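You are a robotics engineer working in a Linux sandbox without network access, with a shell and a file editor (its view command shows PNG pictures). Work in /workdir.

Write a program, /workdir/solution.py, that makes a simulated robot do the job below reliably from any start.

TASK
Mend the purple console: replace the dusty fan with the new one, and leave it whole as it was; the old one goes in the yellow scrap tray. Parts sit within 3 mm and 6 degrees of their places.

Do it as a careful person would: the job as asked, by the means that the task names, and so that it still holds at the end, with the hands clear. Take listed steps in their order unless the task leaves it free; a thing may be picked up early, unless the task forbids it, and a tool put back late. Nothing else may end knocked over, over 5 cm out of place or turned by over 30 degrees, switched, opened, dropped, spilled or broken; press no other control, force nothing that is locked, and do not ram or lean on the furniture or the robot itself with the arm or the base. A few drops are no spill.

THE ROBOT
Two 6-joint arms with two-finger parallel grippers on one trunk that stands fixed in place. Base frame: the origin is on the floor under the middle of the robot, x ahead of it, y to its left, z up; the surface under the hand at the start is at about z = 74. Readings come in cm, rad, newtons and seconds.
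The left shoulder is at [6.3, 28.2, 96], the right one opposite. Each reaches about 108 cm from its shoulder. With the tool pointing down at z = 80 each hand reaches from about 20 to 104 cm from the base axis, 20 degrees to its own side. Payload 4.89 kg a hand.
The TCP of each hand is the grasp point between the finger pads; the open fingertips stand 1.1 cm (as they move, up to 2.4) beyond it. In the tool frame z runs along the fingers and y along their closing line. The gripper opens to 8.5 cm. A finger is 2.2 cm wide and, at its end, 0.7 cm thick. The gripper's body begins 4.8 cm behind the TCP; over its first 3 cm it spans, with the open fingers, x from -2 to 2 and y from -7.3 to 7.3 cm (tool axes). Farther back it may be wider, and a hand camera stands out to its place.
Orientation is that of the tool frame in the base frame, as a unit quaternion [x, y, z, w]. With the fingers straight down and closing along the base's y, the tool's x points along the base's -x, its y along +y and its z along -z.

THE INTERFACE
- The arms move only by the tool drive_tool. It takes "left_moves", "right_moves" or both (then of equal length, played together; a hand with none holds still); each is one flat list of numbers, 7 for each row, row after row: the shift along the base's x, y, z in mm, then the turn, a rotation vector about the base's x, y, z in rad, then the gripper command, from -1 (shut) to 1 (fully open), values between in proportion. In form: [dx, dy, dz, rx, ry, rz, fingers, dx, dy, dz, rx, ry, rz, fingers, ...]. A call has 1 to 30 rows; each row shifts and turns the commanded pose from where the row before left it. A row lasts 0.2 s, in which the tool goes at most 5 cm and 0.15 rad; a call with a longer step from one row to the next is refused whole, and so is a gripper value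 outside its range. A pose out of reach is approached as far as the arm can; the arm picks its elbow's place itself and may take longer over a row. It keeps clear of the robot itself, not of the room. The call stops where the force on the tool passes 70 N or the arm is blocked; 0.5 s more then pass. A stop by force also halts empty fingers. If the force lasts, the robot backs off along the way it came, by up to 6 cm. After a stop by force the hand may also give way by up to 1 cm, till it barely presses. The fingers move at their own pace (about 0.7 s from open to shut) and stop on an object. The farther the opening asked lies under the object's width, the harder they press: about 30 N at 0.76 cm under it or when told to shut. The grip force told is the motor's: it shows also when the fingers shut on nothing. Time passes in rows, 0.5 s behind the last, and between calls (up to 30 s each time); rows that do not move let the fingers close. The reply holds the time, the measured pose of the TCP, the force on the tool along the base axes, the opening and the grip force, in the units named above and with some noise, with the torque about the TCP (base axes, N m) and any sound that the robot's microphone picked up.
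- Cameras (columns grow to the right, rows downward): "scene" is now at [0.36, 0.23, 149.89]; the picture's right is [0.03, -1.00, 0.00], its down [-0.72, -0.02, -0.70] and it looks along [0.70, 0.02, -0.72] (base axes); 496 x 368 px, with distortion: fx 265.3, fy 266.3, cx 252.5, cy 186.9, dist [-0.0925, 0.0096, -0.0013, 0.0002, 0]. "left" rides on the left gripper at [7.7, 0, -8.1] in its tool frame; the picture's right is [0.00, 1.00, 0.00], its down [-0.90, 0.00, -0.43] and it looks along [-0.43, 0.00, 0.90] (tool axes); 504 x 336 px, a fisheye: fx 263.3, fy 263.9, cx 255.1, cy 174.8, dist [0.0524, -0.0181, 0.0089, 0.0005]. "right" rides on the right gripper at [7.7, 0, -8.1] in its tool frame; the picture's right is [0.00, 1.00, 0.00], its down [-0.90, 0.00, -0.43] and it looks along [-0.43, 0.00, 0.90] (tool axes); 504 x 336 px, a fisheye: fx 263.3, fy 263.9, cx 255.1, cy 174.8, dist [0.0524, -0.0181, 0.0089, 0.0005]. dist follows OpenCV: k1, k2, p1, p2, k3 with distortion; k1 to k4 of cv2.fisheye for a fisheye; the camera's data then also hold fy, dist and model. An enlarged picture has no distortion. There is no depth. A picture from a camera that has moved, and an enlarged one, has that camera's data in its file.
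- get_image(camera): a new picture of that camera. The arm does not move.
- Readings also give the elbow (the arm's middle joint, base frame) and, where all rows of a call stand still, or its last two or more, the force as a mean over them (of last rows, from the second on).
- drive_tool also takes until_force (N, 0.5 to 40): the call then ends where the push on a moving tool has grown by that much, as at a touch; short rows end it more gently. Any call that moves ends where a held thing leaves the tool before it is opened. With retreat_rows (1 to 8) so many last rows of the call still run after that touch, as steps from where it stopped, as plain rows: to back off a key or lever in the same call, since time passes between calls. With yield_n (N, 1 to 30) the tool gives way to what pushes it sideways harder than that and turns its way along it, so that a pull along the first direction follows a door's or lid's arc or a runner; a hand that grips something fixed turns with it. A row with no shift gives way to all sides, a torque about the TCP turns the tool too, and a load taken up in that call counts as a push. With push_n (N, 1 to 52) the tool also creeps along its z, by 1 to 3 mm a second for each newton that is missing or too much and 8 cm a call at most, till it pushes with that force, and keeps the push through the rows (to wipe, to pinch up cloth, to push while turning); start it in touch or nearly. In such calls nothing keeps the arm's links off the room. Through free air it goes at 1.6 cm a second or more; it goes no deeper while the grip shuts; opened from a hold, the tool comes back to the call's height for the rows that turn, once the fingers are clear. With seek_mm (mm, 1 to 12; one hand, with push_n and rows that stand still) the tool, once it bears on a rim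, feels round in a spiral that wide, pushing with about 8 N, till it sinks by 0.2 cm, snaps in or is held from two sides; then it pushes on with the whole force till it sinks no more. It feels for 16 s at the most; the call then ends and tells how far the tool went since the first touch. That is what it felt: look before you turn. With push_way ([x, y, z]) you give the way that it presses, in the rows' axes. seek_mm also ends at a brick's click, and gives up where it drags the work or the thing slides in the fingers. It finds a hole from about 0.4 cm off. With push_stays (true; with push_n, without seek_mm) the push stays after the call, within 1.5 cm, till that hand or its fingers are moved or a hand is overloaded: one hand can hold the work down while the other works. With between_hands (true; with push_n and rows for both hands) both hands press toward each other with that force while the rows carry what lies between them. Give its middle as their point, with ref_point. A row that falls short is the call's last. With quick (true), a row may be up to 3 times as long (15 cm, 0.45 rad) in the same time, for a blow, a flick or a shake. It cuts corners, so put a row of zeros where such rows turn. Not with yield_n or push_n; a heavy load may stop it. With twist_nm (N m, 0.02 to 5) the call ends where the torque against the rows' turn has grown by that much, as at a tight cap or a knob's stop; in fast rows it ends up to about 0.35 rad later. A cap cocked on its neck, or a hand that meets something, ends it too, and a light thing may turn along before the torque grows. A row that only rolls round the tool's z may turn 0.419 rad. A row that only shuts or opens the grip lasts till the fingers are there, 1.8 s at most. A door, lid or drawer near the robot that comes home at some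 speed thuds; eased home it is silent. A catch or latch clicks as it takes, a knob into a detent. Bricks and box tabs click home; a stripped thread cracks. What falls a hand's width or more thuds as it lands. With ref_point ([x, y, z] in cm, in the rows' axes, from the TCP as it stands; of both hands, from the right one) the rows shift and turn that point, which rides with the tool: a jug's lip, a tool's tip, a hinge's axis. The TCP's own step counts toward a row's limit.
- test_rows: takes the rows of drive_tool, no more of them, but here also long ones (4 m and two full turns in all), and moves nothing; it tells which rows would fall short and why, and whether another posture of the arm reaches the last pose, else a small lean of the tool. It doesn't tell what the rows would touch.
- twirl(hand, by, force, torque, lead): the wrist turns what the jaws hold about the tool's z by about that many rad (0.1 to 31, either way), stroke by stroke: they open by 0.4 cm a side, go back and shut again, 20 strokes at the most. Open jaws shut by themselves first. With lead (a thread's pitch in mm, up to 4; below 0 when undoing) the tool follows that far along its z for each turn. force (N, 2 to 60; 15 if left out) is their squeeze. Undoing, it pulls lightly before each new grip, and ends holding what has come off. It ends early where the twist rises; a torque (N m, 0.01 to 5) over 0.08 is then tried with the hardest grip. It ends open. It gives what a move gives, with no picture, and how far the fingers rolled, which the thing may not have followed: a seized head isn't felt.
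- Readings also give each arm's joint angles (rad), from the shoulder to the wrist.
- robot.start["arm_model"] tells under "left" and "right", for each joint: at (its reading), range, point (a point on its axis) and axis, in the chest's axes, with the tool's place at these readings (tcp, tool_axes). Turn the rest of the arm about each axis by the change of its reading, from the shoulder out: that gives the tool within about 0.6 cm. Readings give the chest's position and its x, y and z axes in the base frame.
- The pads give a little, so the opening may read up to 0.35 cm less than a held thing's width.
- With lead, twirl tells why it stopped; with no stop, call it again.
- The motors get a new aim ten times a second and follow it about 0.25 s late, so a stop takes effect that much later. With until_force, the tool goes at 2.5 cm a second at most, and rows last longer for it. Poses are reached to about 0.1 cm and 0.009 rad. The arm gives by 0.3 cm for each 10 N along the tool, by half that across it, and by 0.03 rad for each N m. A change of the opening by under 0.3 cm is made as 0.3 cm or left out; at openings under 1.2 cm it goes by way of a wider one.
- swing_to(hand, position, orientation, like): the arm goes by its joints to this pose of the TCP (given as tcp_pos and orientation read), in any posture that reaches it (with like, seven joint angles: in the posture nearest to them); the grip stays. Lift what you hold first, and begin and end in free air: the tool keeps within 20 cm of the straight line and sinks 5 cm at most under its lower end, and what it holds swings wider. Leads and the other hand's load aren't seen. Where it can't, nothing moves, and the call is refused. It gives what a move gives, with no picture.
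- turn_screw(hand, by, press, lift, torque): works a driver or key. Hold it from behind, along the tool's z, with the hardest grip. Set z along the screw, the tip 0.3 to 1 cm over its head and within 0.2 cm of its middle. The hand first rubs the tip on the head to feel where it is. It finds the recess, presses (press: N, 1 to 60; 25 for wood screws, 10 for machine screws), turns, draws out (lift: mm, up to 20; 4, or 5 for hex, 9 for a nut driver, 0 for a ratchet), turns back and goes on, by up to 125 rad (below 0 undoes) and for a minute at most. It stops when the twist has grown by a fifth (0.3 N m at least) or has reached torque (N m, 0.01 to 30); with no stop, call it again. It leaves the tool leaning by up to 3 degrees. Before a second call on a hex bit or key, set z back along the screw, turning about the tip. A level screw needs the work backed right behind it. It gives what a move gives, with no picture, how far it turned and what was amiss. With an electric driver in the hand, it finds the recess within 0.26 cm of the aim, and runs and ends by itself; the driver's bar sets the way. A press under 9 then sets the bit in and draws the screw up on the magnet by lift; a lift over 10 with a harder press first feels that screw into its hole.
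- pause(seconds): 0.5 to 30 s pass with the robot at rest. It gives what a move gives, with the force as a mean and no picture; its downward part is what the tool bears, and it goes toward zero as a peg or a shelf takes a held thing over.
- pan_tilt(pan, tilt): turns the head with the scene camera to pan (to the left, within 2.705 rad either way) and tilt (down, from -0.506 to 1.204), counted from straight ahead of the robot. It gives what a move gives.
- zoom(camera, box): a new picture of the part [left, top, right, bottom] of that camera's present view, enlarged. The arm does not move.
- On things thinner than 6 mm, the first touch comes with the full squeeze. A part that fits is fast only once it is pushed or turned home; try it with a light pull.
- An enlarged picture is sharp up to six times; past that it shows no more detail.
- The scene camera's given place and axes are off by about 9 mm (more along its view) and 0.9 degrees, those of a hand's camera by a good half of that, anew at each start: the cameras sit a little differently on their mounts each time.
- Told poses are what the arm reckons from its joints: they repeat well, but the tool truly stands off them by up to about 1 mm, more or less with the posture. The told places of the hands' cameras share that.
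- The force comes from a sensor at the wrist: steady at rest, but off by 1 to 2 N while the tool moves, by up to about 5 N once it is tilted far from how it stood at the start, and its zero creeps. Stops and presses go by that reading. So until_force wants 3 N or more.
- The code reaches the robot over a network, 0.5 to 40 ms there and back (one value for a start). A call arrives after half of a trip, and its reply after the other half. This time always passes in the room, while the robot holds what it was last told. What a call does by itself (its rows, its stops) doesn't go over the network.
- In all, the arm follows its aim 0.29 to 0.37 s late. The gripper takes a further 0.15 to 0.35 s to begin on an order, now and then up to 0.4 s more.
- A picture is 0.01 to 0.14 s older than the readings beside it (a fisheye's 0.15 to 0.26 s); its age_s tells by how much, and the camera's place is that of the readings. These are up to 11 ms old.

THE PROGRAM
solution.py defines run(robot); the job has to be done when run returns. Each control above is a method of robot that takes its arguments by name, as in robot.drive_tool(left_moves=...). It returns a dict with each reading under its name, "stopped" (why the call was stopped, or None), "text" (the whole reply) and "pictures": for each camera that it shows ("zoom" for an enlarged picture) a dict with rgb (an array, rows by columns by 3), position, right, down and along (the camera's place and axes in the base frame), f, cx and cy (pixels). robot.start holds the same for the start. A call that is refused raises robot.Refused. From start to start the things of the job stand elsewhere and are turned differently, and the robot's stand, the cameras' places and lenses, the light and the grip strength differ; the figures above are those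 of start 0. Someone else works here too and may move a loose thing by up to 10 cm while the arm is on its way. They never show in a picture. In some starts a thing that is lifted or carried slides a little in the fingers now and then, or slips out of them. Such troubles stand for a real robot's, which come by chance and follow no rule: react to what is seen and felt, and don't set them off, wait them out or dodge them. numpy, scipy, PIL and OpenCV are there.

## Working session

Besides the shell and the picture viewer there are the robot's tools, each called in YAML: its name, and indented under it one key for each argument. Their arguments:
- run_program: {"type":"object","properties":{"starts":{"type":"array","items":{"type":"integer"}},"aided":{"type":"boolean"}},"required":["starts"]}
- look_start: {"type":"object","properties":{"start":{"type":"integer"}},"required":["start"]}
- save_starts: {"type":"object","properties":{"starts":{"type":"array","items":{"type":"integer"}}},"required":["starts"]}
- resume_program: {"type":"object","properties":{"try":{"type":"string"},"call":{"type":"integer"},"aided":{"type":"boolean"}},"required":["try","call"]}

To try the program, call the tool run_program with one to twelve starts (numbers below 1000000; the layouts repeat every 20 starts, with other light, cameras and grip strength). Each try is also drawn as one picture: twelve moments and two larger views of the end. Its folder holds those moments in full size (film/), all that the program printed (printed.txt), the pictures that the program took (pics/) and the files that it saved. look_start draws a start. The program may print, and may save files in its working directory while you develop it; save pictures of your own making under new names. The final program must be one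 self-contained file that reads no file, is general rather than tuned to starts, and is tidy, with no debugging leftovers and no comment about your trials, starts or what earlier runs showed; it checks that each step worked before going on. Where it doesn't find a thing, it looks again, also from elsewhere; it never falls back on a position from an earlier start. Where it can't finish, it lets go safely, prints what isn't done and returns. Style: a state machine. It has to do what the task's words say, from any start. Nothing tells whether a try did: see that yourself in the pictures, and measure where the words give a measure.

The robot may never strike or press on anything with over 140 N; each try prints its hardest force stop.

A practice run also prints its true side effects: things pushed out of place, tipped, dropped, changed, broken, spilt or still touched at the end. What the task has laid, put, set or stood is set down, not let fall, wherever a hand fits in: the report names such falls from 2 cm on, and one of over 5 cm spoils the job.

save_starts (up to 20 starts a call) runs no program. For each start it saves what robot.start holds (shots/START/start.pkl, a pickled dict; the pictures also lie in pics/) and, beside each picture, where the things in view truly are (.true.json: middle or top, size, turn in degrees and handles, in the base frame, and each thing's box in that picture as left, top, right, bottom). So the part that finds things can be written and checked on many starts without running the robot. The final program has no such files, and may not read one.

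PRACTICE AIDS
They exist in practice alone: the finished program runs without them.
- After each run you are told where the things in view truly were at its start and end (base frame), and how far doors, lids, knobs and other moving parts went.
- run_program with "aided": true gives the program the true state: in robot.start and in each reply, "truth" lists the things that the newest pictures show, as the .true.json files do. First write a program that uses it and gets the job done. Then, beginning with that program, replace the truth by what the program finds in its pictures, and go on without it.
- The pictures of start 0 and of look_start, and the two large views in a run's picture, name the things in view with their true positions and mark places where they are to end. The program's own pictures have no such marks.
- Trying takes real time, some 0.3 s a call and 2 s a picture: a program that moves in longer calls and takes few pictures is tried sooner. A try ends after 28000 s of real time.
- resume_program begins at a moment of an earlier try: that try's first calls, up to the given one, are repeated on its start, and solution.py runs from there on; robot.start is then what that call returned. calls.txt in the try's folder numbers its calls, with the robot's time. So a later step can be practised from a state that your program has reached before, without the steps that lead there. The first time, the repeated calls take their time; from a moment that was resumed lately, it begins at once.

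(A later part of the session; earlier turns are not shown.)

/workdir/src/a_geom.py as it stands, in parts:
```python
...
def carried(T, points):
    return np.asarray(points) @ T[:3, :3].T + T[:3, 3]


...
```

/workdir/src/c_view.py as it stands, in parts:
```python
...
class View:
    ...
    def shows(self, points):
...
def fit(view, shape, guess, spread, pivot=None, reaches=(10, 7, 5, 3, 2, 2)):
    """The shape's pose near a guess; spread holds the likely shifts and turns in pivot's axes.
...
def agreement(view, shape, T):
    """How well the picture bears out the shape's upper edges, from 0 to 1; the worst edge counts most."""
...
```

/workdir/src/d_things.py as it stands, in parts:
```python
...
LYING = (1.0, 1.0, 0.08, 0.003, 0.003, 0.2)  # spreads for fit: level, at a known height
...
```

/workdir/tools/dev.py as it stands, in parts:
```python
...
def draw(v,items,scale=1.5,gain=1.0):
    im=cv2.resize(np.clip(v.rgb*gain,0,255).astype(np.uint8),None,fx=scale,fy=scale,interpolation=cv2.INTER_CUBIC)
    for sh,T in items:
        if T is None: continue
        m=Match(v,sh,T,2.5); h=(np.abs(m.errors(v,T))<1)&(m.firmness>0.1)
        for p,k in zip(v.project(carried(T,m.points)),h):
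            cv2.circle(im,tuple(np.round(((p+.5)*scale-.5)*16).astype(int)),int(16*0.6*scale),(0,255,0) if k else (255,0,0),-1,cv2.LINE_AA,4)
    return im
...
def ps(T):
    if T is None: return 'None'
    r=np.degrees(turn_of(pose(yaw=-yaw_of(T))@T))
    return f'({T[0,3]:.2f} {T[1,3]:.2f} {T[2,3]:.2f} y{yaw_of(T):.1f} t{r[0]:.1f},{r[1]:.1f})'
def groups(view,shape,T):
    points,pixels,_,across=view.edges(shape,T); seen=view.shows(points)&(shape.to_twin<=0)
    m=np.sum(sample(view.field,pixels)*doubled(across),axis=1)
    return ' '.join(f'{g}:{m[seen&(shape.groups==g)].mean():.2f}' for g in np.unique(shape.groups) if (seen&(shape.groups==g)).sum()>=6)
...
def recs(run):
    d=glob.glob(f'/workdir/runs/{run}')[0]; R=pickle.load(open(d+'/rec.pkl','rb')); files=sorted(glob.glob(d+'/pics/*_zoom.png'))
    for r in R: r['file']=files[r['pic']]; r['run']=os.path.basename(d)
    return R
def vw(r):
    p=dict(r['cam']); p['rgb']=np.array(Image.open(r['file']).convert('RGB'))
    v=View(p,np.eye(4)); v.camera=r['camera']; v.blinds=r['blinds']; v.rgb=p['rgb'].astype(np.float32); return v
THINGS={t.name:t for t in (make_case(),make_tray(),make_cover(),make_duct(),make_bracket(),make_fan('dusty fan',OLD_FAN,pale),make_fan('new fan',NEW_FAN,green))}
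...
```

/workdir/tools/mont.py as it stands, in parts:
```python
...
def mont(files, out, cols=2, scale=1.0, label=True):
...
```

```bash
cd /workdir; echo "== 12"; grep -m1 -B6 MISHAP runs/019_start12/log.txt | cut -c1-220; echo "== 2"; grep -m1 -B4 MISHAP runs/019_start2/log.txt | cut -c1-220;  echo "== 10"; grep -m1 -B4 MISHAP runs/019_start10/log.txt | cut -c1-220; echo "== 1"; grep -v '^   #' runs/019_start1/log.txt | grep -m2 -B5 MISHAP | cut -c1-200; echo "== 8"; grep -v '^   #' runs/019_start8/log.txt | grep -m2 -B5 MISHAP | cut -c1-200; for s in 3 5 11; do echo "== $s"; grep -v '^   #' runs/019_start$s/log.txt | grep -m1 -B4 MISHAP | cut -c1-200; done
```

```text
== 12
   #92 122.3 r3  (52.73 3.00 85.69 y-0.3 t0.1,-0.3) F [0.0, -0.3, -0.1] g 2.99  
  see p21 fan bracket (52.75 2.93 74.01 y-0.3 t0.1,0.6) a=0.92 0.91/0.92/0.97 0.0s TRUE 52.9 3.0 74.0 y0 t0
PREPARE dusty fan step 3 #93 t=122.3
   #94 124.8 r10  (70.79 20.24 93.57 y0.1 t-0.0,-0.3) F [0.2, -0.5, -0.1] g 8.51  
   #95 125.7 r3  (70.78 20.29 93.59 y0.1 t0.1,-0.5) F [0.2, 0.1, -0.6] g 8.51  
   #96 126.5 r3  (70.88 20.37 93.61 y0.1 t0.2,-0.5) F [0.0, -0.5, -0.3] g 8.51  
!! MISHAP the hand doesn't get there
== 2
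PREPARE dusty fan step 3 #93 t=124.0
   #94 126.2 r10  (72.62 18.26 93.41 y-0.3 t-0.1,-0.3) F [-0.2, 0.5, -0.2] g 8.51  
   #95 127.1 r4  (72.67 18.29 93.41 y-0.3 t0.0,-0.3) F [0.2, -0.1, 0.4] g 8.51  
   #96 128.0 r4  (72.66 18.27 93.43 y-0.3 t-0.1,-0.3) F [0.1, 0.2, 0.2] g 8.51  
!! MISHAP the hand doesn't get there
== 10
PREPARE dusty fan step 3 #104 t=137.6
   #105 140.0 r10  (79.37 9.48 94.06 y-0.2 t0.0,-0.2) F [-0.2, -0.2, 0.0] g 8.51  
   #106 140.9 r3  (79.37 9.46 94.03 y-0.2 t0.0,-0.1) F [0.4, 0.0, -0.2] g 8.51  
   #107 141.8 r3  (79.38 9.55 94.14 y-0.2 t0.1,-0.2) F [0.0, -0.1, -0.2] g 8.51  
!! MISHAP the hand doesn't get there
== 1
INSPECT new fan step 4 #140 t=199.1
  see p36 case (69.59 -6.98 74.69 y0.3 t0.3,0.0) a=0.87 0.88/0.97/0.86/0.87 0.3s TRUE 69.7 -7.0 74.7 y0 t0
  see p36 new fan (69.61 -3.63 75.63 y0.2 t-1.5,0.1) a=0.83 0.96/0.77/0.93/0.98/0.81 0.1s TRUE 69.7 -3.5 75.3 y0 t0
GRIP new fan step 4 #143 t=206.2
  see p37 new fan (69.61 -3.34 75.29 y0.1 t0.3,0.0) a=0.84 0.99/0.93/0.93/0.99/0.76 0.1s TRUE 69.7 -3.5 75.3 y0 t0
!! MISHAP it is no longer under the fingers
--
INSPECT new fan step 4 #151 t=216.7
  see p39 case (69.59 -7.00 74.70 y0.2 t0.2,0.0) a=0.87 0.85/0.96/0.85/0.91 0.3s TRUE 69.7 -7.0 74.7 y0 t0
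  see p39 new fan (69.62 -3.84 75.87 y-0.0 t-3.4,-0.2) a=0.77 0.89/0.68/0.95/0.95/0.83 0.1s TRUE 69.7 -3.5 75.3 y0 t0
GRIP new fan step 4 #153 t=220.6
  see p40 new fan (69.62 -3.49 75.46 y-0.0 t-0.6,-0.1) a=0.86 0.99/0.82/0.93/0.99/0.81 0.1s TRUE 69.7 -3.5 75.3 y0 t0
!! MISHAP it is no longer under the fingers
== 8
INSPECT dusty fan step 3 #96 t=128.8
  see p23 case (64.86 -11.92 74.67 y-0.3 t0.1,0.1) a=0.84 0.81/0.95/0.84/0.92 0.3s TRUE 64.8 -12.0 74.7 y0 t0
  see p23 dusty fan (64.84 -8.70 75.71 y-0.7 t-3.0,-0.9) a=0.83 0.87/0.77/0.97/0.94 0.1s TRUE 64.8 -8.4 75.3 y0 t0
GRIP dusty fan step 3 #98 t=133.0
  see p24 dusty fan (64.84 -8.35 75.37 y-0.2 t0.0,-0.0) a=0.92 0.99/0.87/0.97/0.99 0.1s TRUE 64.8 -8.4 75.3 y0 t0
!! MISHAP it is no longer under the fingers
--
INSPECT dusty fan step 3 #106 t=143.1
  see p26 case (64.86 -11.91 74.68 y-0.3 t0.1,0.1) a=0.84 0.80/0.95/0.84/0.92 0.3s TRUE 64.8 -12.0 74.7 y0 t0
  see p26 dusty fan (64.82 -8.67 75.76 y-0.4 t-2.2,-0.3) a=0.81 0.88/0.75/0.97/0.94 0.1s TRUE 64.8 -8.4 75.3 y0 t0
GRIP dusty fan step 3 #108 t=146.7
  see p27 dusty fan (64.82 -8.39 75.38 y-0.2 t-0.0,0.0) a=0.90 0.99/0.85/0.97/0.99 0.1s TRUE 64.8 -8.4 75.3 y0 t0
!! MISHAP it is no longer under the fingers
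== 3
INSPECT air duct step 6 #166 t=222.6
  see p43 air duct (52.42 11.05 74.01 y0.2 t0.0,-0.2) a=0.93 0.96/0.97/0.98/0.90/0.93 0.1s TRUE 52.4 11.0 74.0 y0 t0
GRIP air duct step 6 #168 t=226.5
  see p44 air duct None  2.5s TRUE 44.1 9.8 74.0 y-2 t0
!! MISHAP it is no longer under the fingers
== 5
INSPECT air duct step 6 #205 t=285.8
  see p49 air duct (46.98 16.26 73.96 y2.8 t0.0,0.1) a=0.91 0.93/0.96/0.98/0.88/0.90 0.1s TRUE 47.0 16.1 74.0 y3 t0
GRIP air duct step 6 #207 t=289.8
  see p50 air duct None  2.5s TRUE 37.6 14.3 74.0 y1 t0
!! MISHAP it is no longer under the fingers
== 11
INSPECT fan bracket step 5 #154 t=206.8
  see p37 fan bracket (49.26 -12.13 74.01 y0.0 t0.3,0.9) a=0.88 0.87/0.86/0.97 0.0s TRUE 49.3 -12.1 74.0 y0 t0
GRIP fan bracket step 5 #157 t=212.1
  see p38 fan bracket (45.23 -8.75 73.99 y-5.9 t1.0,0.1) a=0.98 0.99/0.98 0.7s TRUE 45.2 -8.7 74.0 y-6 t0
!! MISHAP it is no longer under the fingers
```

```bash
cd /workdir && echo "== 3"; awk '/^FIT cover/{c++} c==1' runs/019_start3/log.txt | cut -c1-175 | head -64
```

```text
== 3
FIT cover step 7 #263 t=364.5
   #264 365.6 r1  (48.95 -20.87 80.30 y89.8 t-0.2,0.2) F [-0.1, -0.1, -0.6] g 4.19  
   #265 370.5 r21  (69.94 -2.01 85.04 y89.4 t-0.1,0.4) F [-0.6, 0.5, -0.6] g 4.19  
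   #266 371.6 r2  (69.94 -2.02 85.05 y89.4 t-0.1,0.4) F [-0.7, 0.5, -0.6] g 4.19  
  held p69 cover (69.94 -2.01 79.93 y-0.4 t0.0,-0.1) slid (0.00 -0.03 -0.01 y0.0 t0.1,0.0) a=0.87 0.94/0.96/0.88/0.84 TRUE 70.0 -2.1 79.9 y0 t0
   #268 373.8 r7 {'until_force': 5.0} (69.97 -2.00 82.50 y89.4 t-0.1,0.4) F [0.1, 0.0, -1.2] g 4.19  
   #269 374.9 r2  (69.97 -2.00 82.52 y89.4 t-0.1,0.4) F [0.0, -0.1, -1.1] g 4.19  
  held p70 cover (70.00 -2.01 77.40 y-0.5 t-0.1,-0.2) slid (0.03 -0.03 0.00 y-0.1 t-0.1,-0.0) a=0.89 0.95/0.95/0.88/0.87 TRUE 70.0 -2.1 77.4 y0 t0
   #271 376.2 r3  (69.97 -2.00 82.51 y89.4 t-0.1,0.4) F [0.0, 0.2, -0.9] g 4.19  
   #272 377.5 r3  (69.97 -1.88 82.66 y89.8 t-0.2,-0.1) F [-0.1, 0.1, -1.2] g 4.19  
   #273 378.8 r3  (69.97 -1.87 82.62 y89.4 t0.4,0.4) F [-0.1, -0.2, -0.9] g 4.19  
   #274 380.8 r10 {'until_force': 4.0} (69.98 -1.94 82.10 y89.4 t-0.0,0.2) F [-0.1, 0.0, 0.6] g 4.19 TOUCH 
   #275 381.8 r2  (69.98 -1.94 82.10 y89.4 t0.1,0.2) F [-0.6, -0.5, 1.3] g 4.19  
  held p71 cover (69.98 -1.93 76.95 y-0.5 t0.1,0.0) slid (-0.02 0.00 -0.03 y-0.0 t0.1,0.0) a=0.85 0.92/0.95/0.82/0.85 TRUE 70.0 -2.0 76.9 y0 t0
   #277 393.2 r3 {'push_n': 8.0, 'seek_mm': 4.0} (69.68 -1.98 81.76 y88.5 t-1.2,1.3) F [0.3, -0.4, 1.4] g 4.19 stopped in row 3 (right hand): it sank and bears again, or is he
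   #278 394.3 r2  (69.68 -1.98 81.77 y88.5 t-1.2,1.3) F [0.2, 0.0, -0.1] g 4.19  
  held p72 cover (69.76 -2.06 76.64 y-1.2 t-0.2,-0.6) slid (-0.03 0.01 0.02 y0.1 t0.7,0.6) a=0.88 0.93/0.95/0.90/0.86 TRUE 69.7 -2.1 76.6 y-1 t1
   #280 395.7 r3  (69.66 -1.99 82.66 y88.5 t-1.1,1.4) F [0.0, -0.1, -1.5] g 4.19  
   #281 396.8 r2  (69.66 -1.99 82.65 y88.5 t-1.1,1.4) F [0.1, -0.3, -1.3] g 4.19  
  held p73 cover (69.74 -2.08 77.55 y-1.2 t-0.3,-0.6) slid (0.01 0.00 0.03 y-0.0 t0.0,-0.1) a=0.88 0.93/0.95/0.86/0.87 TRUE 69.7 -2.1 77.4 y-1 t1
   #283 397.8 r1 {'until_force': 5.0} (69.99 -1.83 82.54 y89.6 t-0.7,0.9) F [0.0, -0.1, -0.4] g 4.19  
   #284 398.9 r2  (69.98 -1.84 82.55 y89.6 t-0.7,0.9) F [-0.1, -0.2, -0.3] g 4.19  
  held p74 cover (70.02 -1.86 77.43 y-0.2 t0.2,-0.2) slid (-0.01 0.02 -0.02 y-0.1 t0.1,0.1) a=0.87 0.92/0.95/0.87/0.85 TRUE 70.0 -1.9 77.4 y0 t0
   #286 400.3 r3  (69.98 -1.84 82.54 y89.6 t-0.7,0.9) F [-0.2, 0.0, -0.4] g 4.19  
   #287 401.6 r3  (69.98 -1.92 82.71 y89.7 t-0.6,1.4) F [0.3, -0.3, -0.9] g 4.19  
   #288 402.9 r3  (69.96 -1.93 82.62 y89.6 t-0.7,0.9) F [0.6, -0.2, -0.4] g 4.19  
   #289 404.8 r11 {'until_force': 4.0} (70.01 -1.94 82.07 y89.6 t-0.6,0.9) F [0.6, -0.2, 0.5] g 4.19 TOUCH 
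   #290 405.9 r2  (70.01 -1.94 82.07 y89.6 t-0.6,0.9) F [0.1, -0.2, 0.3] g 4.19  
  held p75 cover (70.02 -1.94 76.95 y-0.2 t0.1,-0.0) slid (-0.01 0.02 0.00 y-0.0 t-0.1,-0.0) a=0.87 0.94/0.95/0.84/0.84 TRUE 70.0 -2.0 77.0 y0 t0
   #292 415.4 r3 {'push_n': 8.0, 'seek_mm': 4.0} (69.44 -2.48 81.80 y88.2 t-1.5,0.1) F [-0.2, -0.4, 0.6] g 4.19 stopped in row 3 (right hand): it sank and bears again, or is h
   #293 416.5 r2  (69.46 -2.47 81.81 y88.4 t-1.6,0.1) F [0.0, -0.3, 0.6] g 4.19  
  held p76 cover (69.55 -2.42 76.68 y-1.6 t0.8,-0.9) slid (-0.01 -0.02 -0.01 y-0.2 t-0.1,0.2) a=0.88 0.93/0.95/0.88/0.86 TRUE 69.5 -2.5 76.5 y-2 t1
   #295 417.9 r3  (69.44 -2.48 82.75 y88.3 t-1.7,0.1) F [0.4, -0.1, -1.7] g 4.19  
   #296 418.9 r2  (69.45 -2.48 82.76 y88.3 t-1.7,0.1) F [0.3, -0.2, -1.8] g 4.19  
  held p77 cover (69.56 -2.41 77.67 y-1.6 t0.9,-1.0) slid (0.01 0.02 0.03 y0.1 t0.0,-0.0) a=0.88 0.94/0.96/0.88/0.85 TRUE 69.5 -2.5 77.5 y-2 t1
   #298 420.3 r3 {'until_force': 5.0} (69.99 -1.90 82.52 y89.8 t-1.1,0.9) F [-0.1, -0.4, -1.1] g 4.19  
   #299 421.4 r2  (69.98 -1.91 82.55 y89.7 t-1.1,0.8) F [-0.1, 0.0, -1.1] g 4.19  
  held p78 cover (70.03 -1.93 77.46 y-0.2 t0.1,-0.4) slid (-0.01 -0.03 0.01 y0.1 t-0.1,0.0) a=0.87 0.95/0.95/0.85/0.85 TRUE 70.0 -2.0 77.4 y0 t0
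   #301 422.8 r3  (69.98 -1.91 82.55 y89.7 t-1.1,0.8) F [-0.3, 0.0, -1.1] g 4.19  
   #302 424.7 r11 {'until_force': 4.0} (69.98 -1.87 82.09 y89.8 t-0.8,0.6) F [-0.1, -0.2, 0.7] g 4.19 TOUCH 
   #303 425.8 r2  (69.95 -1.87 82.11 y89.8 t-1.1,0.7) F [-0.6, -0.6, 0.9] g 4.19  
  held p79 cover (70.02 -1.89 76.97 y-0.1 t0.2,-0.3) slid (0.03 0.00 -0.05 y-0.1 t0.0,-0.1) a=0.87 0.92/0.95/0.86/0.85 TRUE 70.0 -1.9 77.0 y0 t0
   #305 435.6 r3 {'push_n': 8.0, 'seek_mm': 4.0} (69.53 -2.17 81.88 y91.5 t-0.9,0.9) F [0.9, 0.2, 0.2] g 4.19 stopped in row 3 (right hand): it sank and bears again, or is hel
   #306 436.7 r2  (69.55 -2.17 81.86 y91.5 t-0.8,1.0) F [0.7, 0.0, -0.8] g 4.19  
  held p80 cover (69.59 -2.29 76.75 y1.5 t-1.5,-0.2) slid (-0.00 -0.08 0.03 y0.0 t-1.4,-0.1) a=0.85 0.93/0.95/0.82/0.82 TRUE 69.6 -2.3 76.5 y2 t2
   #308 438.1 r3  (69.54 -2.17 82.88 y91.5 t-1.0,1.0) F [-0.3, 0.0, -1.1] g 4.19  
!! MISHAP it doesn't go in
RECOVER cover step 7 #308 t=438.1
   #310 440.6 r4 {'until_force': 8.0} (69.52 -2.18 83.84 y91.5 t-0.8,1.0) F [-0.5, -0.1, -1.7] g 4.19  
   #311 441.7 r2  (69.53 -2.18 83.85 y91.5 t-0.8,1.0) F [-0.2, -0.1, -2.0] g 4.19  
  held p81 cover (69.58 -2.30 78.75 y1.5 t-1.4,-0.2) slid (0.01 0.00 0.00 y-0.0 t0.1,-0.0) a=0.85 0.94/0.96/0.81/0.83 TRUE 69.6 -2.3 78.5 y1 t2
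PARK cover step 7 #312 t=441.7
   #313 442.7 r1  (69.54 -2.21 85.41 y91.5 t-0.8,1.0) F [-0.1, -0.5, -1.2] g 4.19  
   #314 447.7 r21  (48.90 -20.91 80.27 y89.9 t-0.4,-0.2) F [0.0, 0.1, -1.1] g 4.19  
   #315 448.8 r2  (48.90 -20.88 80.27 y89.9 t-0.4,-0.2) F [-0.1, 0.2, -1.1] g 4.19  
  held p82 cover (48.91 -20.85 75.19 y-0.1 t-0.3,0.2) slid (-0.00 0.04 0.02 y0.0 t-0.1,0.0) a=0.88 0.94/0.97/0.87/0.86 TRUE 48.9 -20.9 75.1 y0 t1
   #317 450.0 r2 {'until_force': 5.0} (48.89 -20.98 79.76 y89.9 t-0.4,-0.2) F [-0.1, 0.0, -0.2] g 4.19  
   #318 451.9 r10 {'until_force': 4.0} (48.92 -20.96 79.08 y89.8 t-0.8,-0.3) F [0.2, 0.3, 0.7] g 4.19 TOUCH 
   #319 453.2 r1  (48.91 -20.97 79.08 y89.9 t-0.9,-0.4) F [0.3, 0.0, -0.2] g 5.33  
PREPARE air duct step 6 #319 t=453.2
   #320 454.5 r3  (48.75 -20.98 85.68 y89.8 t-0.6,-0.5) F [-0.3, -0.1, -0.7] g 5.33  
   #321 458.0 r14  (72.01 -1.89 94.71 y0.0 t0.2,-0.3) F [0.5, -0.3, -0.3] g 8.51  
  see p83 case (69.37 -2.68 74.59 y-1.2 t0.1,0.0) a=0.70 0.58/0.96/0.81/0.93 0.2s TRUE 69.3 -2.5 74.7 y-1 t0
INSPECT air duct step 6 #322 t=458.0
```

```bash
cd /workdir && echo "== 11"; grep -v '^   #' runs/019_start11/log.txt | awk '/^INSPECT air duct step 6/{c++} c>=1' | cut -c1-165 | head -44
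```

```text
== 11
INSPECT air duct step 6 #197 t=262.7
  see p48 air duct (50.06 0.96 73.94 y4.2 t-0.2,0.1) a=0.91 0.94/0.96/0.98/0.88/0.91 0.1s TRUE 50.1 1.1 74.0 y4 t0
GRIP air duct step 6 #199 t=266.5
  see p49 air duct (50.08 0.99 73.95 y4.2 t-0.2,0.1) a=0.89 0.92/0.90/0.98/0.87/0.87 0.1s TRUE 50.1 1.1 74.0 y4 t0
LIFT air duct step 6 #203 t=272.6
  held p50 air duct (50.16 1.02 74.93 y4.4 t-0.2,0.1) slid (0.09 0.02 -0.02 y0.2 t-0.1,0.1) a=0.88 0.97/0.93/0.98/0.98/0.82 TRUE 50.1 1.1 75.0 y4 t0
FIT air duct step 6 #206 t=275.0
  held p51 air duct (69.73 -12.22 79.63 y0.1 t0.0,-0.3) slid (-0.03 -0.02 0.01 y0.0 t0.1,0.0) a=0.88 0.99/0.90/0.99/0.98/0.83 TRUE 69.7 -12.2 79.7 y0 t0
  see p51 case (69.70 -12.21 74.59 y0.0 t-0.0,0.0) a=0.88 0.84/0.96/0.88/0.96 0.2s TRUE 69.7 -12.1 74.7 y0 t0
  held p52 air duct (69.74 -12.22 78.75 y0.1 t-0.0,-0.2) slid (0.04 0.01 0.02 y0.0 t-0.0,0.0) a=0.88 0.99/0.87/0.91/0.98/0.84 TRUE 69.7 -12.2 78.8 y0 t0
  see p52 case (69.70 -14.96 74.61 y0.1 t0.0,0.0) a=0.77 0.78/0.77 2.0s TRUE 69.7 -12.1 74.7 y0 t0
  held p53 air duct (69.65 -14.96 78.52 y0.1 t-0.3,-0.2) slid (-0.04 0.01 0.01 y0.0 t-0.0,0.0) a=0.87 0.97/0.85/0.95/0.97/0.83 TRUE 69.6 -14.9 78.5 y0 t0
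  see p53 case None  2.0s TRUE 69.7 -12.1 74.7 y0 t0
!! MISHAP the case isn't where it was
RECOVER air duct step 6 #219 t=292.0
  held p54 air duct (69.65 -14.99 79.50 y0.1 t-0.3,-0.2) slid (0.02 -0.04 -0.02 y-0.0 t-0.1,-0.0) a=0.87 0.96/0.84/0.99/0.96/0.82 TRUE 69.6 -14.9 79.5 y0 t0
PARK air duct step 6 #223 t=297.5
  held p55 air duct (50.72 -1.97 75.12 y-0.4 t0.0,0.0) slid (-0.01 0.05 -0.00 y0.0 t-0.1,0.0) a=0.82 0.96/0.85/0.98/0.96/0.73 TRUE 50.7 -1.9 75.1 y0 t0
PREPARE fan bracket step 5 #230 t=307.4
  see p56 case (69.69 -12.22 74.58 y0.1 t0.0,0.2) a=0.88 0.84/0.94/0.92/0.94 2.9s TRUE 69.7 -12.1 74.7 y0 t0
INSPECT fan bracket step 5 #233 t=312.3
  see p57 case (69.69 -12.23 74.60 y0.1 t-0.1,0.1) a=0.89 0.94/0.94/0.85/0.96 0.2s TRUE 69.7 -12.1 74.7 y0 t0
  see p57 fan bracket (69.65 -8.63 77.15 y0.1 t0.2,0.9) a=0.96 0.99/0.98/0.95 0.0s TRUE 69.7 -8.5 77.1 y0 t0
PREPARE air duct step 6 #235 t=317.6
INSPECT air duct step 6 #235 t=317.6
  see p58 air duct (50.82 -2.03 73.93 y-0.4 t-0.2,0.1) a=0.91 0.93/0.96/0.98/0.88/0.91 0.1s TRUE 50.8 -1.9 74.0 y0 t0
GRIP air duct step 6 #237 t=321.4
  see p59 air duct (50.81 -1.98 73.95 y-0.4 t-0.2,0.1) a=0.87 0.91/0.92/0.98/0.87/0.84 0.1s TRUE 50.8 -1.9 74.0 y0 t0
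LIFT air duct step 6 #243 t=329.5
  held p60 air duct (50.89 -2.01 74.91 y-0.5 t-0.3,0.0) slid (0.11 -0.03 0.02 y-0.1 t-0.3,0.1) a=0.83 0.97/0.89/0.98/0.97/0.75 TRUE 50.9 -1.9 74.9 y-1 t0
FIT air duct step 6 #246 t=332.0
  held p61 air duct (69.72 -12.25 79.70 y0.0 t0.0,-0.0) slid (0.02 -0.02 -0.00 y0.0 t0.2,0.1) a=0.88 0.99/0.89/0.99/0.98/0.83 TRUE 69.7 -12.2 79.7 y0 t0
  see p61 case (69.71 -12.20 74.61 y0.1 t0.0,0.1) a=0.88 0.84/0.96/0.88/0.96 0.2s TRUE 69.7 -12.1 74.7 y0 t0
  held p62 air duct (69.72 -12.28 78.85 y-0.0 t0.0,0.0) slid (-0.02 -0.01 -0.03 y-0.0 t-0.0,0.0) a=0.87 0.99/0.88/0.94/0.97/0.81 TRUE 69.7 -12.2 78.9 y0 t0
  see p62 case (69.71 -14.92 74.61 y0.1 t0.0,0.0) a=0.77 0.77/0.78 2.1s TRUE 69.7 -12.1 74.7 y0 t0
  held p63 air duct (69.71 -14.89 78.54 y-0.0 t-0.2,0.0) slid (0.00 0.02 0.02 y-0.0 t-0.2,0.0) a=0.86 0.96/0.85/0.94/0.97/0.81 TRUE 69.7 -14.8 78.6 y0 t0
  see p63 case None  1.8s TRUE 69.7 -12.1 74.7 y0 t0
!! MISHAP the case isn't where it was
RECOVER air duct step 6 #257 t=346.4
  held p64 air duct (69.72 -14.89 79.49 y-0.0 t-0.2,0.0) slid (-0.00 0.01 0.01 y-0.0 t0.0,-0.0) a=0.88 0.96/0.85/0.99/0.96/0.84 TRUE 69.7 -14.8 79.5 y0 t0
PARK air duct step 6 #261 t=351.9
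  held p65 air duct (50.80 -1.95 75.11 y-0.0 t-0.3,0.1) slid (-0.02 0.02 -0.04 y0.0 t-0.2,0.1) a=0.83 0.96/0.86/0.98/0.97/0.75 TRUE 50.8 -1.9 75.1 y0 t0
PREPARE fan bracket step 5 #268 t=361.9
  see p66 case (69.68 -12.20 74.54 y0.2 t0.0,0.1) a=0.87 0.83/0.93/0.92/0.94 3.0s TRUE 69.7 -12.1 74.7 y0 t0
```

```bash
cd /workdir && grep -v '^   #' runs/019_start3/log.txt | grep -E "see p(5[5-9]|6[0-8])|held p(5[5-9]|6[0-8])" | cut -c1-165; python3 -c "
import sys; sys.path.insert(0,'tools')
from replay import *
ims=[]
for run,p,n in (('019_start11',52,'case'),('019_start1',39,'new fan'),('019_start8',23,'dusty fan'),('019_start3',66,'case')):
  for r in recs(run):
    if r['pic']==p and r['name']==n:
        v=vw(r); sh=THINGS[n].shape; T=r['T']
        if run=='019_start11':
            T=fit(v,sh,r['guess'],LYING); print(ps(T),agreement(v,sh,T),groups(v,sh,T)); print((v.shows(carried(T,sh.points))&(sh.to_twin<=0)).sum()/(sh.to_twin<=0).sum())
        ims.append(draw(v,[(sh,T)],1.5))
mont(ims,'view/m.png',2,label=False)
"
```

```text
  see p55 air duct (69.72 -1.90 77.93 y-0.1 t0.1,-0.3) a=0.92 1.00/0.96/0.90/0.91/0.90 0.1s TRUE 69.7 -2.0 77.9 y0 t0
  held p56 air duct (69.72 -1.92 78.89 y-0.2 t0.0,-0.2) slid (-0.00 -0.04 -0.02 y-0.1 t-0.2,-0.2) a=0.89 0.99/0.87/0.92/0.98/0.86 TRUE 69.7 -2.0 78.9 y0 t0
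  held p57 air duct (52.35 11.13 75.14 y-0.2 t0.1,-0.0) slid (-0.00 0.00 -0.02 y-0.0 t0.0,0.0) a=0.89 0.98/0.91/0.98/0.98/0.83 TRUE 52.4 11.1 75.1 y0 t0
  see p58 case (69.72 -1.89 74.69 y-0.2 t-0.0,0.0) a=0.84 0.95/0.87/0.79/0.95 0.2s TRUE 69.7 -2.0 74.7 y0 t0
  see p58 fan bracket (69.69 1.72 77.20 y-0.1 t-0.0,0.7) a=0.96 0.99/0.99/0.95 0.0s TRUE 69.7 1.6 77.1 y0 t0
  see p59 air duct (52.39 11.13 73.99 y-0.3 t0.1,-0.2) a=0.92 0.96/0.97/0.98/0.90/0.93 0.1s TRUE 52.4 11.1 74.0 y0 t0
  see p60 air duct (52.34 11.13 74.01 y-0.3 t0.0,-0.3) a=0.90 0.94/0.93/0.98/0.89/0.88 0.1s TRUE 52.4 11.1 74.0 y0 t0
  held p61 air duct (52.41 11.14 74.99 y-0.3 t-0.1,-0.2) slid (-0.01 -0.03 -0.01 y0.3 t-0.0,-0.0) a=0.88 0.98/0.92/0.98/0.98/0.82 TRUE 52.4 11.1 75.0 y0 t0
  held p62 air duct (69.60 -1.95 79.74 y-0.3 t0.0,-0.2) slid (-0.00 -0.03 0.01 y-0.0 t0.1,-0.0) a=0.90 0.99/0.88/0.97/0.98/0.86 TRUE 69.6 -2.0 79.7 y0 t0
  see p62 case (69.70 -1.93 74.67 y-0.2 t0.1,-0.1) a=0.84 0.86/0.96/0.80/0.90 0.2s TRUE 69.7 -2.0 74.7 y0 t0
  held p63 air duct (69.61 -1.93 78.87 y-0.3 t0.0,-0.2) slid (0.01 0.01 -0.03 y-0.0 t-0.0,-0.0) a=0.87 0.99/0.82/0.92/0.97/0.87 TRUE 69.6 -2.0 78.9 y0 t0
  see p63 case (69.69 -1.93 74.70 y-0.2 t0.2,0.0) a=0.87 0.90/0.97/0.83/0.93 0.2s TRUE 69.7 -2.0 74.7 y0 t0
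  held p64 air duct (69.69 -1.95 77.93 y-0.3 t0.1,-0.1) slid (-0.02 0.00 -0.02 y0.0 t-0.3,0.0) a=0.88 0.99/0.89/0.86/0.98/0.85 TRUE 69.7 -2.0 77.9 y0 t0
  see p64 case (69.68 -1.92 74.69 y-0.2 t0.1,0.0) a=0.84 0.89/0.97/0.78/0.96 0.2s TRUE 69.7 -2.0 74.7 y0 t0
  see p65 case (70.01 -1.92 74.71 y-0.3 t0.1,-0.1) a=0.57 0.78/0.49/0.76/0.58 2.2s TRUE 69.7 -2.0 74.7 y0 t0
  see p65 air duct (69.75 -1.93 77.95 y-0.3 t0.0,-0.2) a=0.92 1.00/0.94/0.90/0.90/0.93 0.1s TRUE 69.7 -2.0 77.9 y0 t0
  see p66 cover (48.98 -20.89 74.00 y0.1 t0.1,-0.2) a=0.93 0.93/0.97/0.93/0.94 0.1s TRUE 48.9 -21.0 74.0 y0 t0
  see p67 cover (48.96 -20.89 73.99 y0.1 t0.2,-0.2) a=0.93 0.93/0.97/0.92/0.96 0.1s TRUE 48.9 -21.0 74.0 y0 t0
  held p68 cover (48.98 -20.83 75.01 y0.0 t0.2,-0.2) slid (-0.00 0.05 0.01 y-0.1 t0.1,-0.1) a=0.89 0.93/0.97/0.88/0.87 TRUE 49.0 -20.9 75.0 y0 t0
(69.70 -12.22 74.60 y0.1 t-0.0,0.0) 0.865590833141844 0:0.90 1:0.97 4:0.82 5:0.97
0.5844155844155844
```

View /workdir/view/m.png

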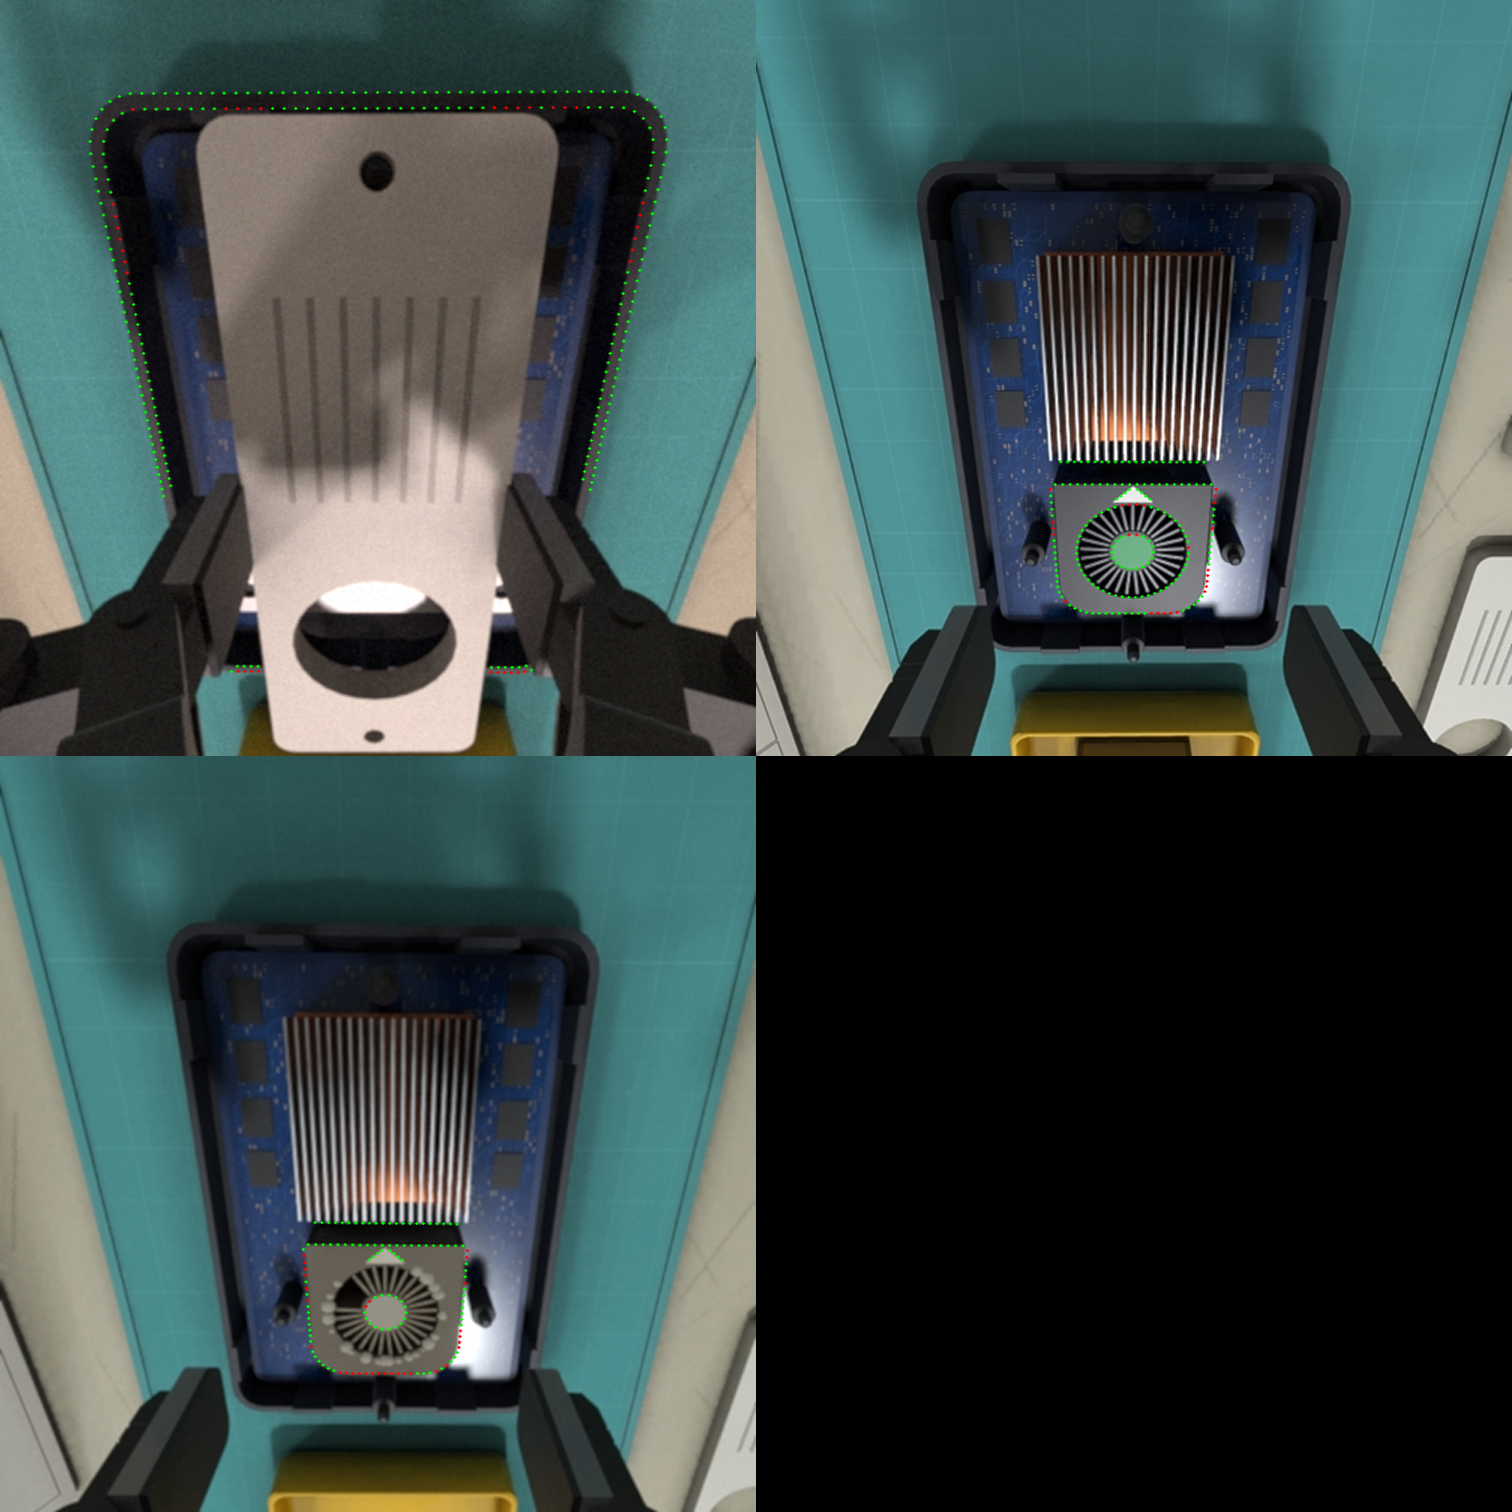

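```bash
cd /workdir && echo "== 5"; grep -B5 -A12 -m1 "MISHAP it is not between" runs/019_start5/log.txt | cut -c1-190; echo ...; grep -n MISHAP runs/019_start5/log.txt; echo "== 7";  grep -B13 -A3 -m1 "MISHAP it doesn't come off" runs/019_start7/log.txt | cut -c1-150; echo "== 6"; grep -B3 -A3 "MISHAP" runs/019_start6/log.txt | cut -c1-190
```

```text
== 5
   #250 360.5 r2  (64.49 2.95 80.96 y89.8 t0.0,0.0) F [0.3, -0.3, -0.8] g 5.76  
  held p62 air duct (64.50 2.99 78.90 y-0.1 t0.2,-0.1) slid (0.04 0.00 -0.00 y0.0 t0.1,-0.2) a=0.85 0.99/0.88/0.92/0.91/0.80 TRUE 64.5 2.9 78.9 y0 t0
PARK air duct step 6 #251 t=360.5
   #252 361.5 r1  (64.49 2.94 81.75 y89.8 t0.0,0.0) F [0.7, 0.0, -0.9] g 5.76  
   #253 364.6 r16  (47.42 9.24 77.22 y89.8 t0.1,0.4) F [-0.2, -0.1, 0.8] g 0.4 stopped in row 13 (right hand): the held thing left the tool; the commanded pose is now the measured one 
!! MISHAP it is not between the fingers
RECOVER air duct step 6 #253 t=364.6
PREPARE air duct step 6 #254 t=365.6
   #255 367.2 r4  (47.40 9.23 85.60 y89.7 t0.2,0.4) F [-0.3, -0.4, -0.4] g 0.0  
   #256 370.7 r14  (66.51 3.23 94.63 y-0.3 t0.1,0.1) F [0.0, -0.5, -0.2] g 8.53  
  see p63 case (64.47 2.99 74.54 y-0.1 t-0.0,0.0) a=0.86 0.83/0.94/0.87/0.93 0.3s TRUE 64.5 2.9 74.7 y0 t0
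INSPECT air duct step 6 #257 t=370.7
   #258 374.6 r14  (47.30 9.28 85.63 y89.7 t-0.1,0.2) F [0.6, -0.3, 0.0] g 7.12  
  see p64 air duct None  2.4s TRUE 46.7 3.3 74.0 y-1 t0
   #260 380.6 r14  (49.32 9.33 94.61 y-0.2 t0.3,0.0) F [0.0, -0.4, -0.2] g 8.53  
   #261 381.9 r3  (49.52 9.23 94.62 y-0.1 t-0.2,-0.0) F [0.2, -0.3, -0.1] g 8.53  
  see p65 air duct (46.71 3.39 73.98 y-0.4 t0.2,-0.3) a=0.89 0.97/0.97/0.98/0.86/0.85 4.1s TRUE 46.7 3.3 74.0 y-1 t0
   #263 389.7 r14  (46.76 3.38 85.63 y89.7 t-0.3,-0.0) F [0.4, 0.0, 0.2] g 7.12  
...
280:!! MISHAP it is no longer under the fingers
337:!! MISHAP it is not between the fingers
390:!! MISHAP it is not between the fingers
394:!! MISHAP stopped in row 2 (right hand): the held thing left the tool; the commanded pose is now the measured one
507:!! MISHAP the case isn't where it was
== 7
   #81 107.5 r1  (79.51 1.43 79.81 y-0.3 t-0.1,0.2) F [-1.3, -0.8, 3.9] g 1.59  
UNCLIP fan bracket step 2 #81 t=107.5
   #82 108.8 r3  (79.52 1.44 79.81 y-0.3 t-0.1,0.2) F [-0.9, -0.5, 3.7] g 1.59  
   #83 109.6 r1  (79.52 1.44 79.82 y-0.3 t-0.2,0.3) F [-0.8, -0.5, 1.2] g 1.59  
   #84 110.4 r1  (79.50 1.42 79.87 y-0.3 t-0.2,0.3) F [-0.6, -0.3, 0.4] g 1.59  
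   #85 111.2 r1  (79.51 1.45 80.14 y-0.3 t-0.2,0.3) F [-0.8, 0.2, 0.0] g 1.59  
   #86 112.1 r1  (79.49 1.43 80.23 y-0.3 t-0.2,0.3) F [0.1, -0.2, 0.1] g 1.59  
   #87 112.9 r1  (79.51 1.45 80.34 y-0.3 t-0.2,0.3) F [0.0, 0.1, -0.4] g 1.59  
   #88 113.7 r1  (79.51 1.44 80.53 y-0.3 t-0.2,0.3) F [-0.1, -0.2, -0.5] g 1.59  
   #89 114.5 r1  (79.49 1.45 80.63 y-0.3 t-0.2,0.3) F [-0.4, 0.1, -0.6] g 1.59  
   #90 115.4 r1  (79.51 1.44 80.86 y-0.3 t-0.2,0.3) F [-0.8, -0.1, -0.6] g 1.59  
   #91 116.6 r3  (79.51 1.44 80.85 y-0.3 t-0.2,0.3) F [-0.6, 0.0, -0.7] g 1.59  
   #92 118.7 r7  (79.49 1.40 79.79 y-0.3 t-0.1,0.2) F [-0.2, -0.7, 4.0] g 1.59  
!! MISHAP it doesn't come off
RECOVER fan bracket step 2 #92 t=118.7
   #94 120.9 r1  (79.51 1.44 79.59 y-0.3 t-0.1,0.2) F [0.1, -0.7, 0.7] g 2.67  
PREPARE fan bracket step 2 #94 t=120.9
== 6
FIT new fan step 4 #133 t=177.2
   #134 178.3 r1  (62.84 -13.99 79.04 y91.0 t0.1,-0.2) F [-0.5, 0.2, -1.1] g 5.59  
   #135 180.7 r24  (65.62 -6.66 82.10 y20.0 t0.1,0.1) F [-0.4, -0.3, 0.1] g 2.96 stopped in row 10 (right hand): the held thing left the tool; the commanded pose is now the measured one 
!! MISHAP it is not between the fingers
RECOVER new fan step 4 #135 t=180.7
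PREPARE new fan step 4 #136 t=181.7
   #137 182.8 r2  (65.60 -6.68 85.82 y20.0 t0.1,0.1) F [-0.1, 0.1, -1.0] g 0.0  
--
FIT cover step 7 #251 t=340.2
   #252 341.2 r1  (48.37 -16.03 80.79 y89.8 t0.3,0.0) F [0.2, 0.6, -1.3] g 4.2  
   #253 342.9 r21  (48.45 -5.72 80.74 y89.8 t0.8,0.2) F [-0.8, 0.1, -0.5] g 1.56 stopped in row 6 (right hand): the held thing left the tool; the commanded pose is now the measured one 
!! MISHAP it is not between the fingers
RECOVER cover step 7 #253 t=342.9
PREPARE cover step 7 #254 t=343.9
   #255 345.2 r3  (48.56 -5.68 85.85 y89.8 t0.7,0.1) F [-0.4, 0.0, -0.3] g 0.0  
```

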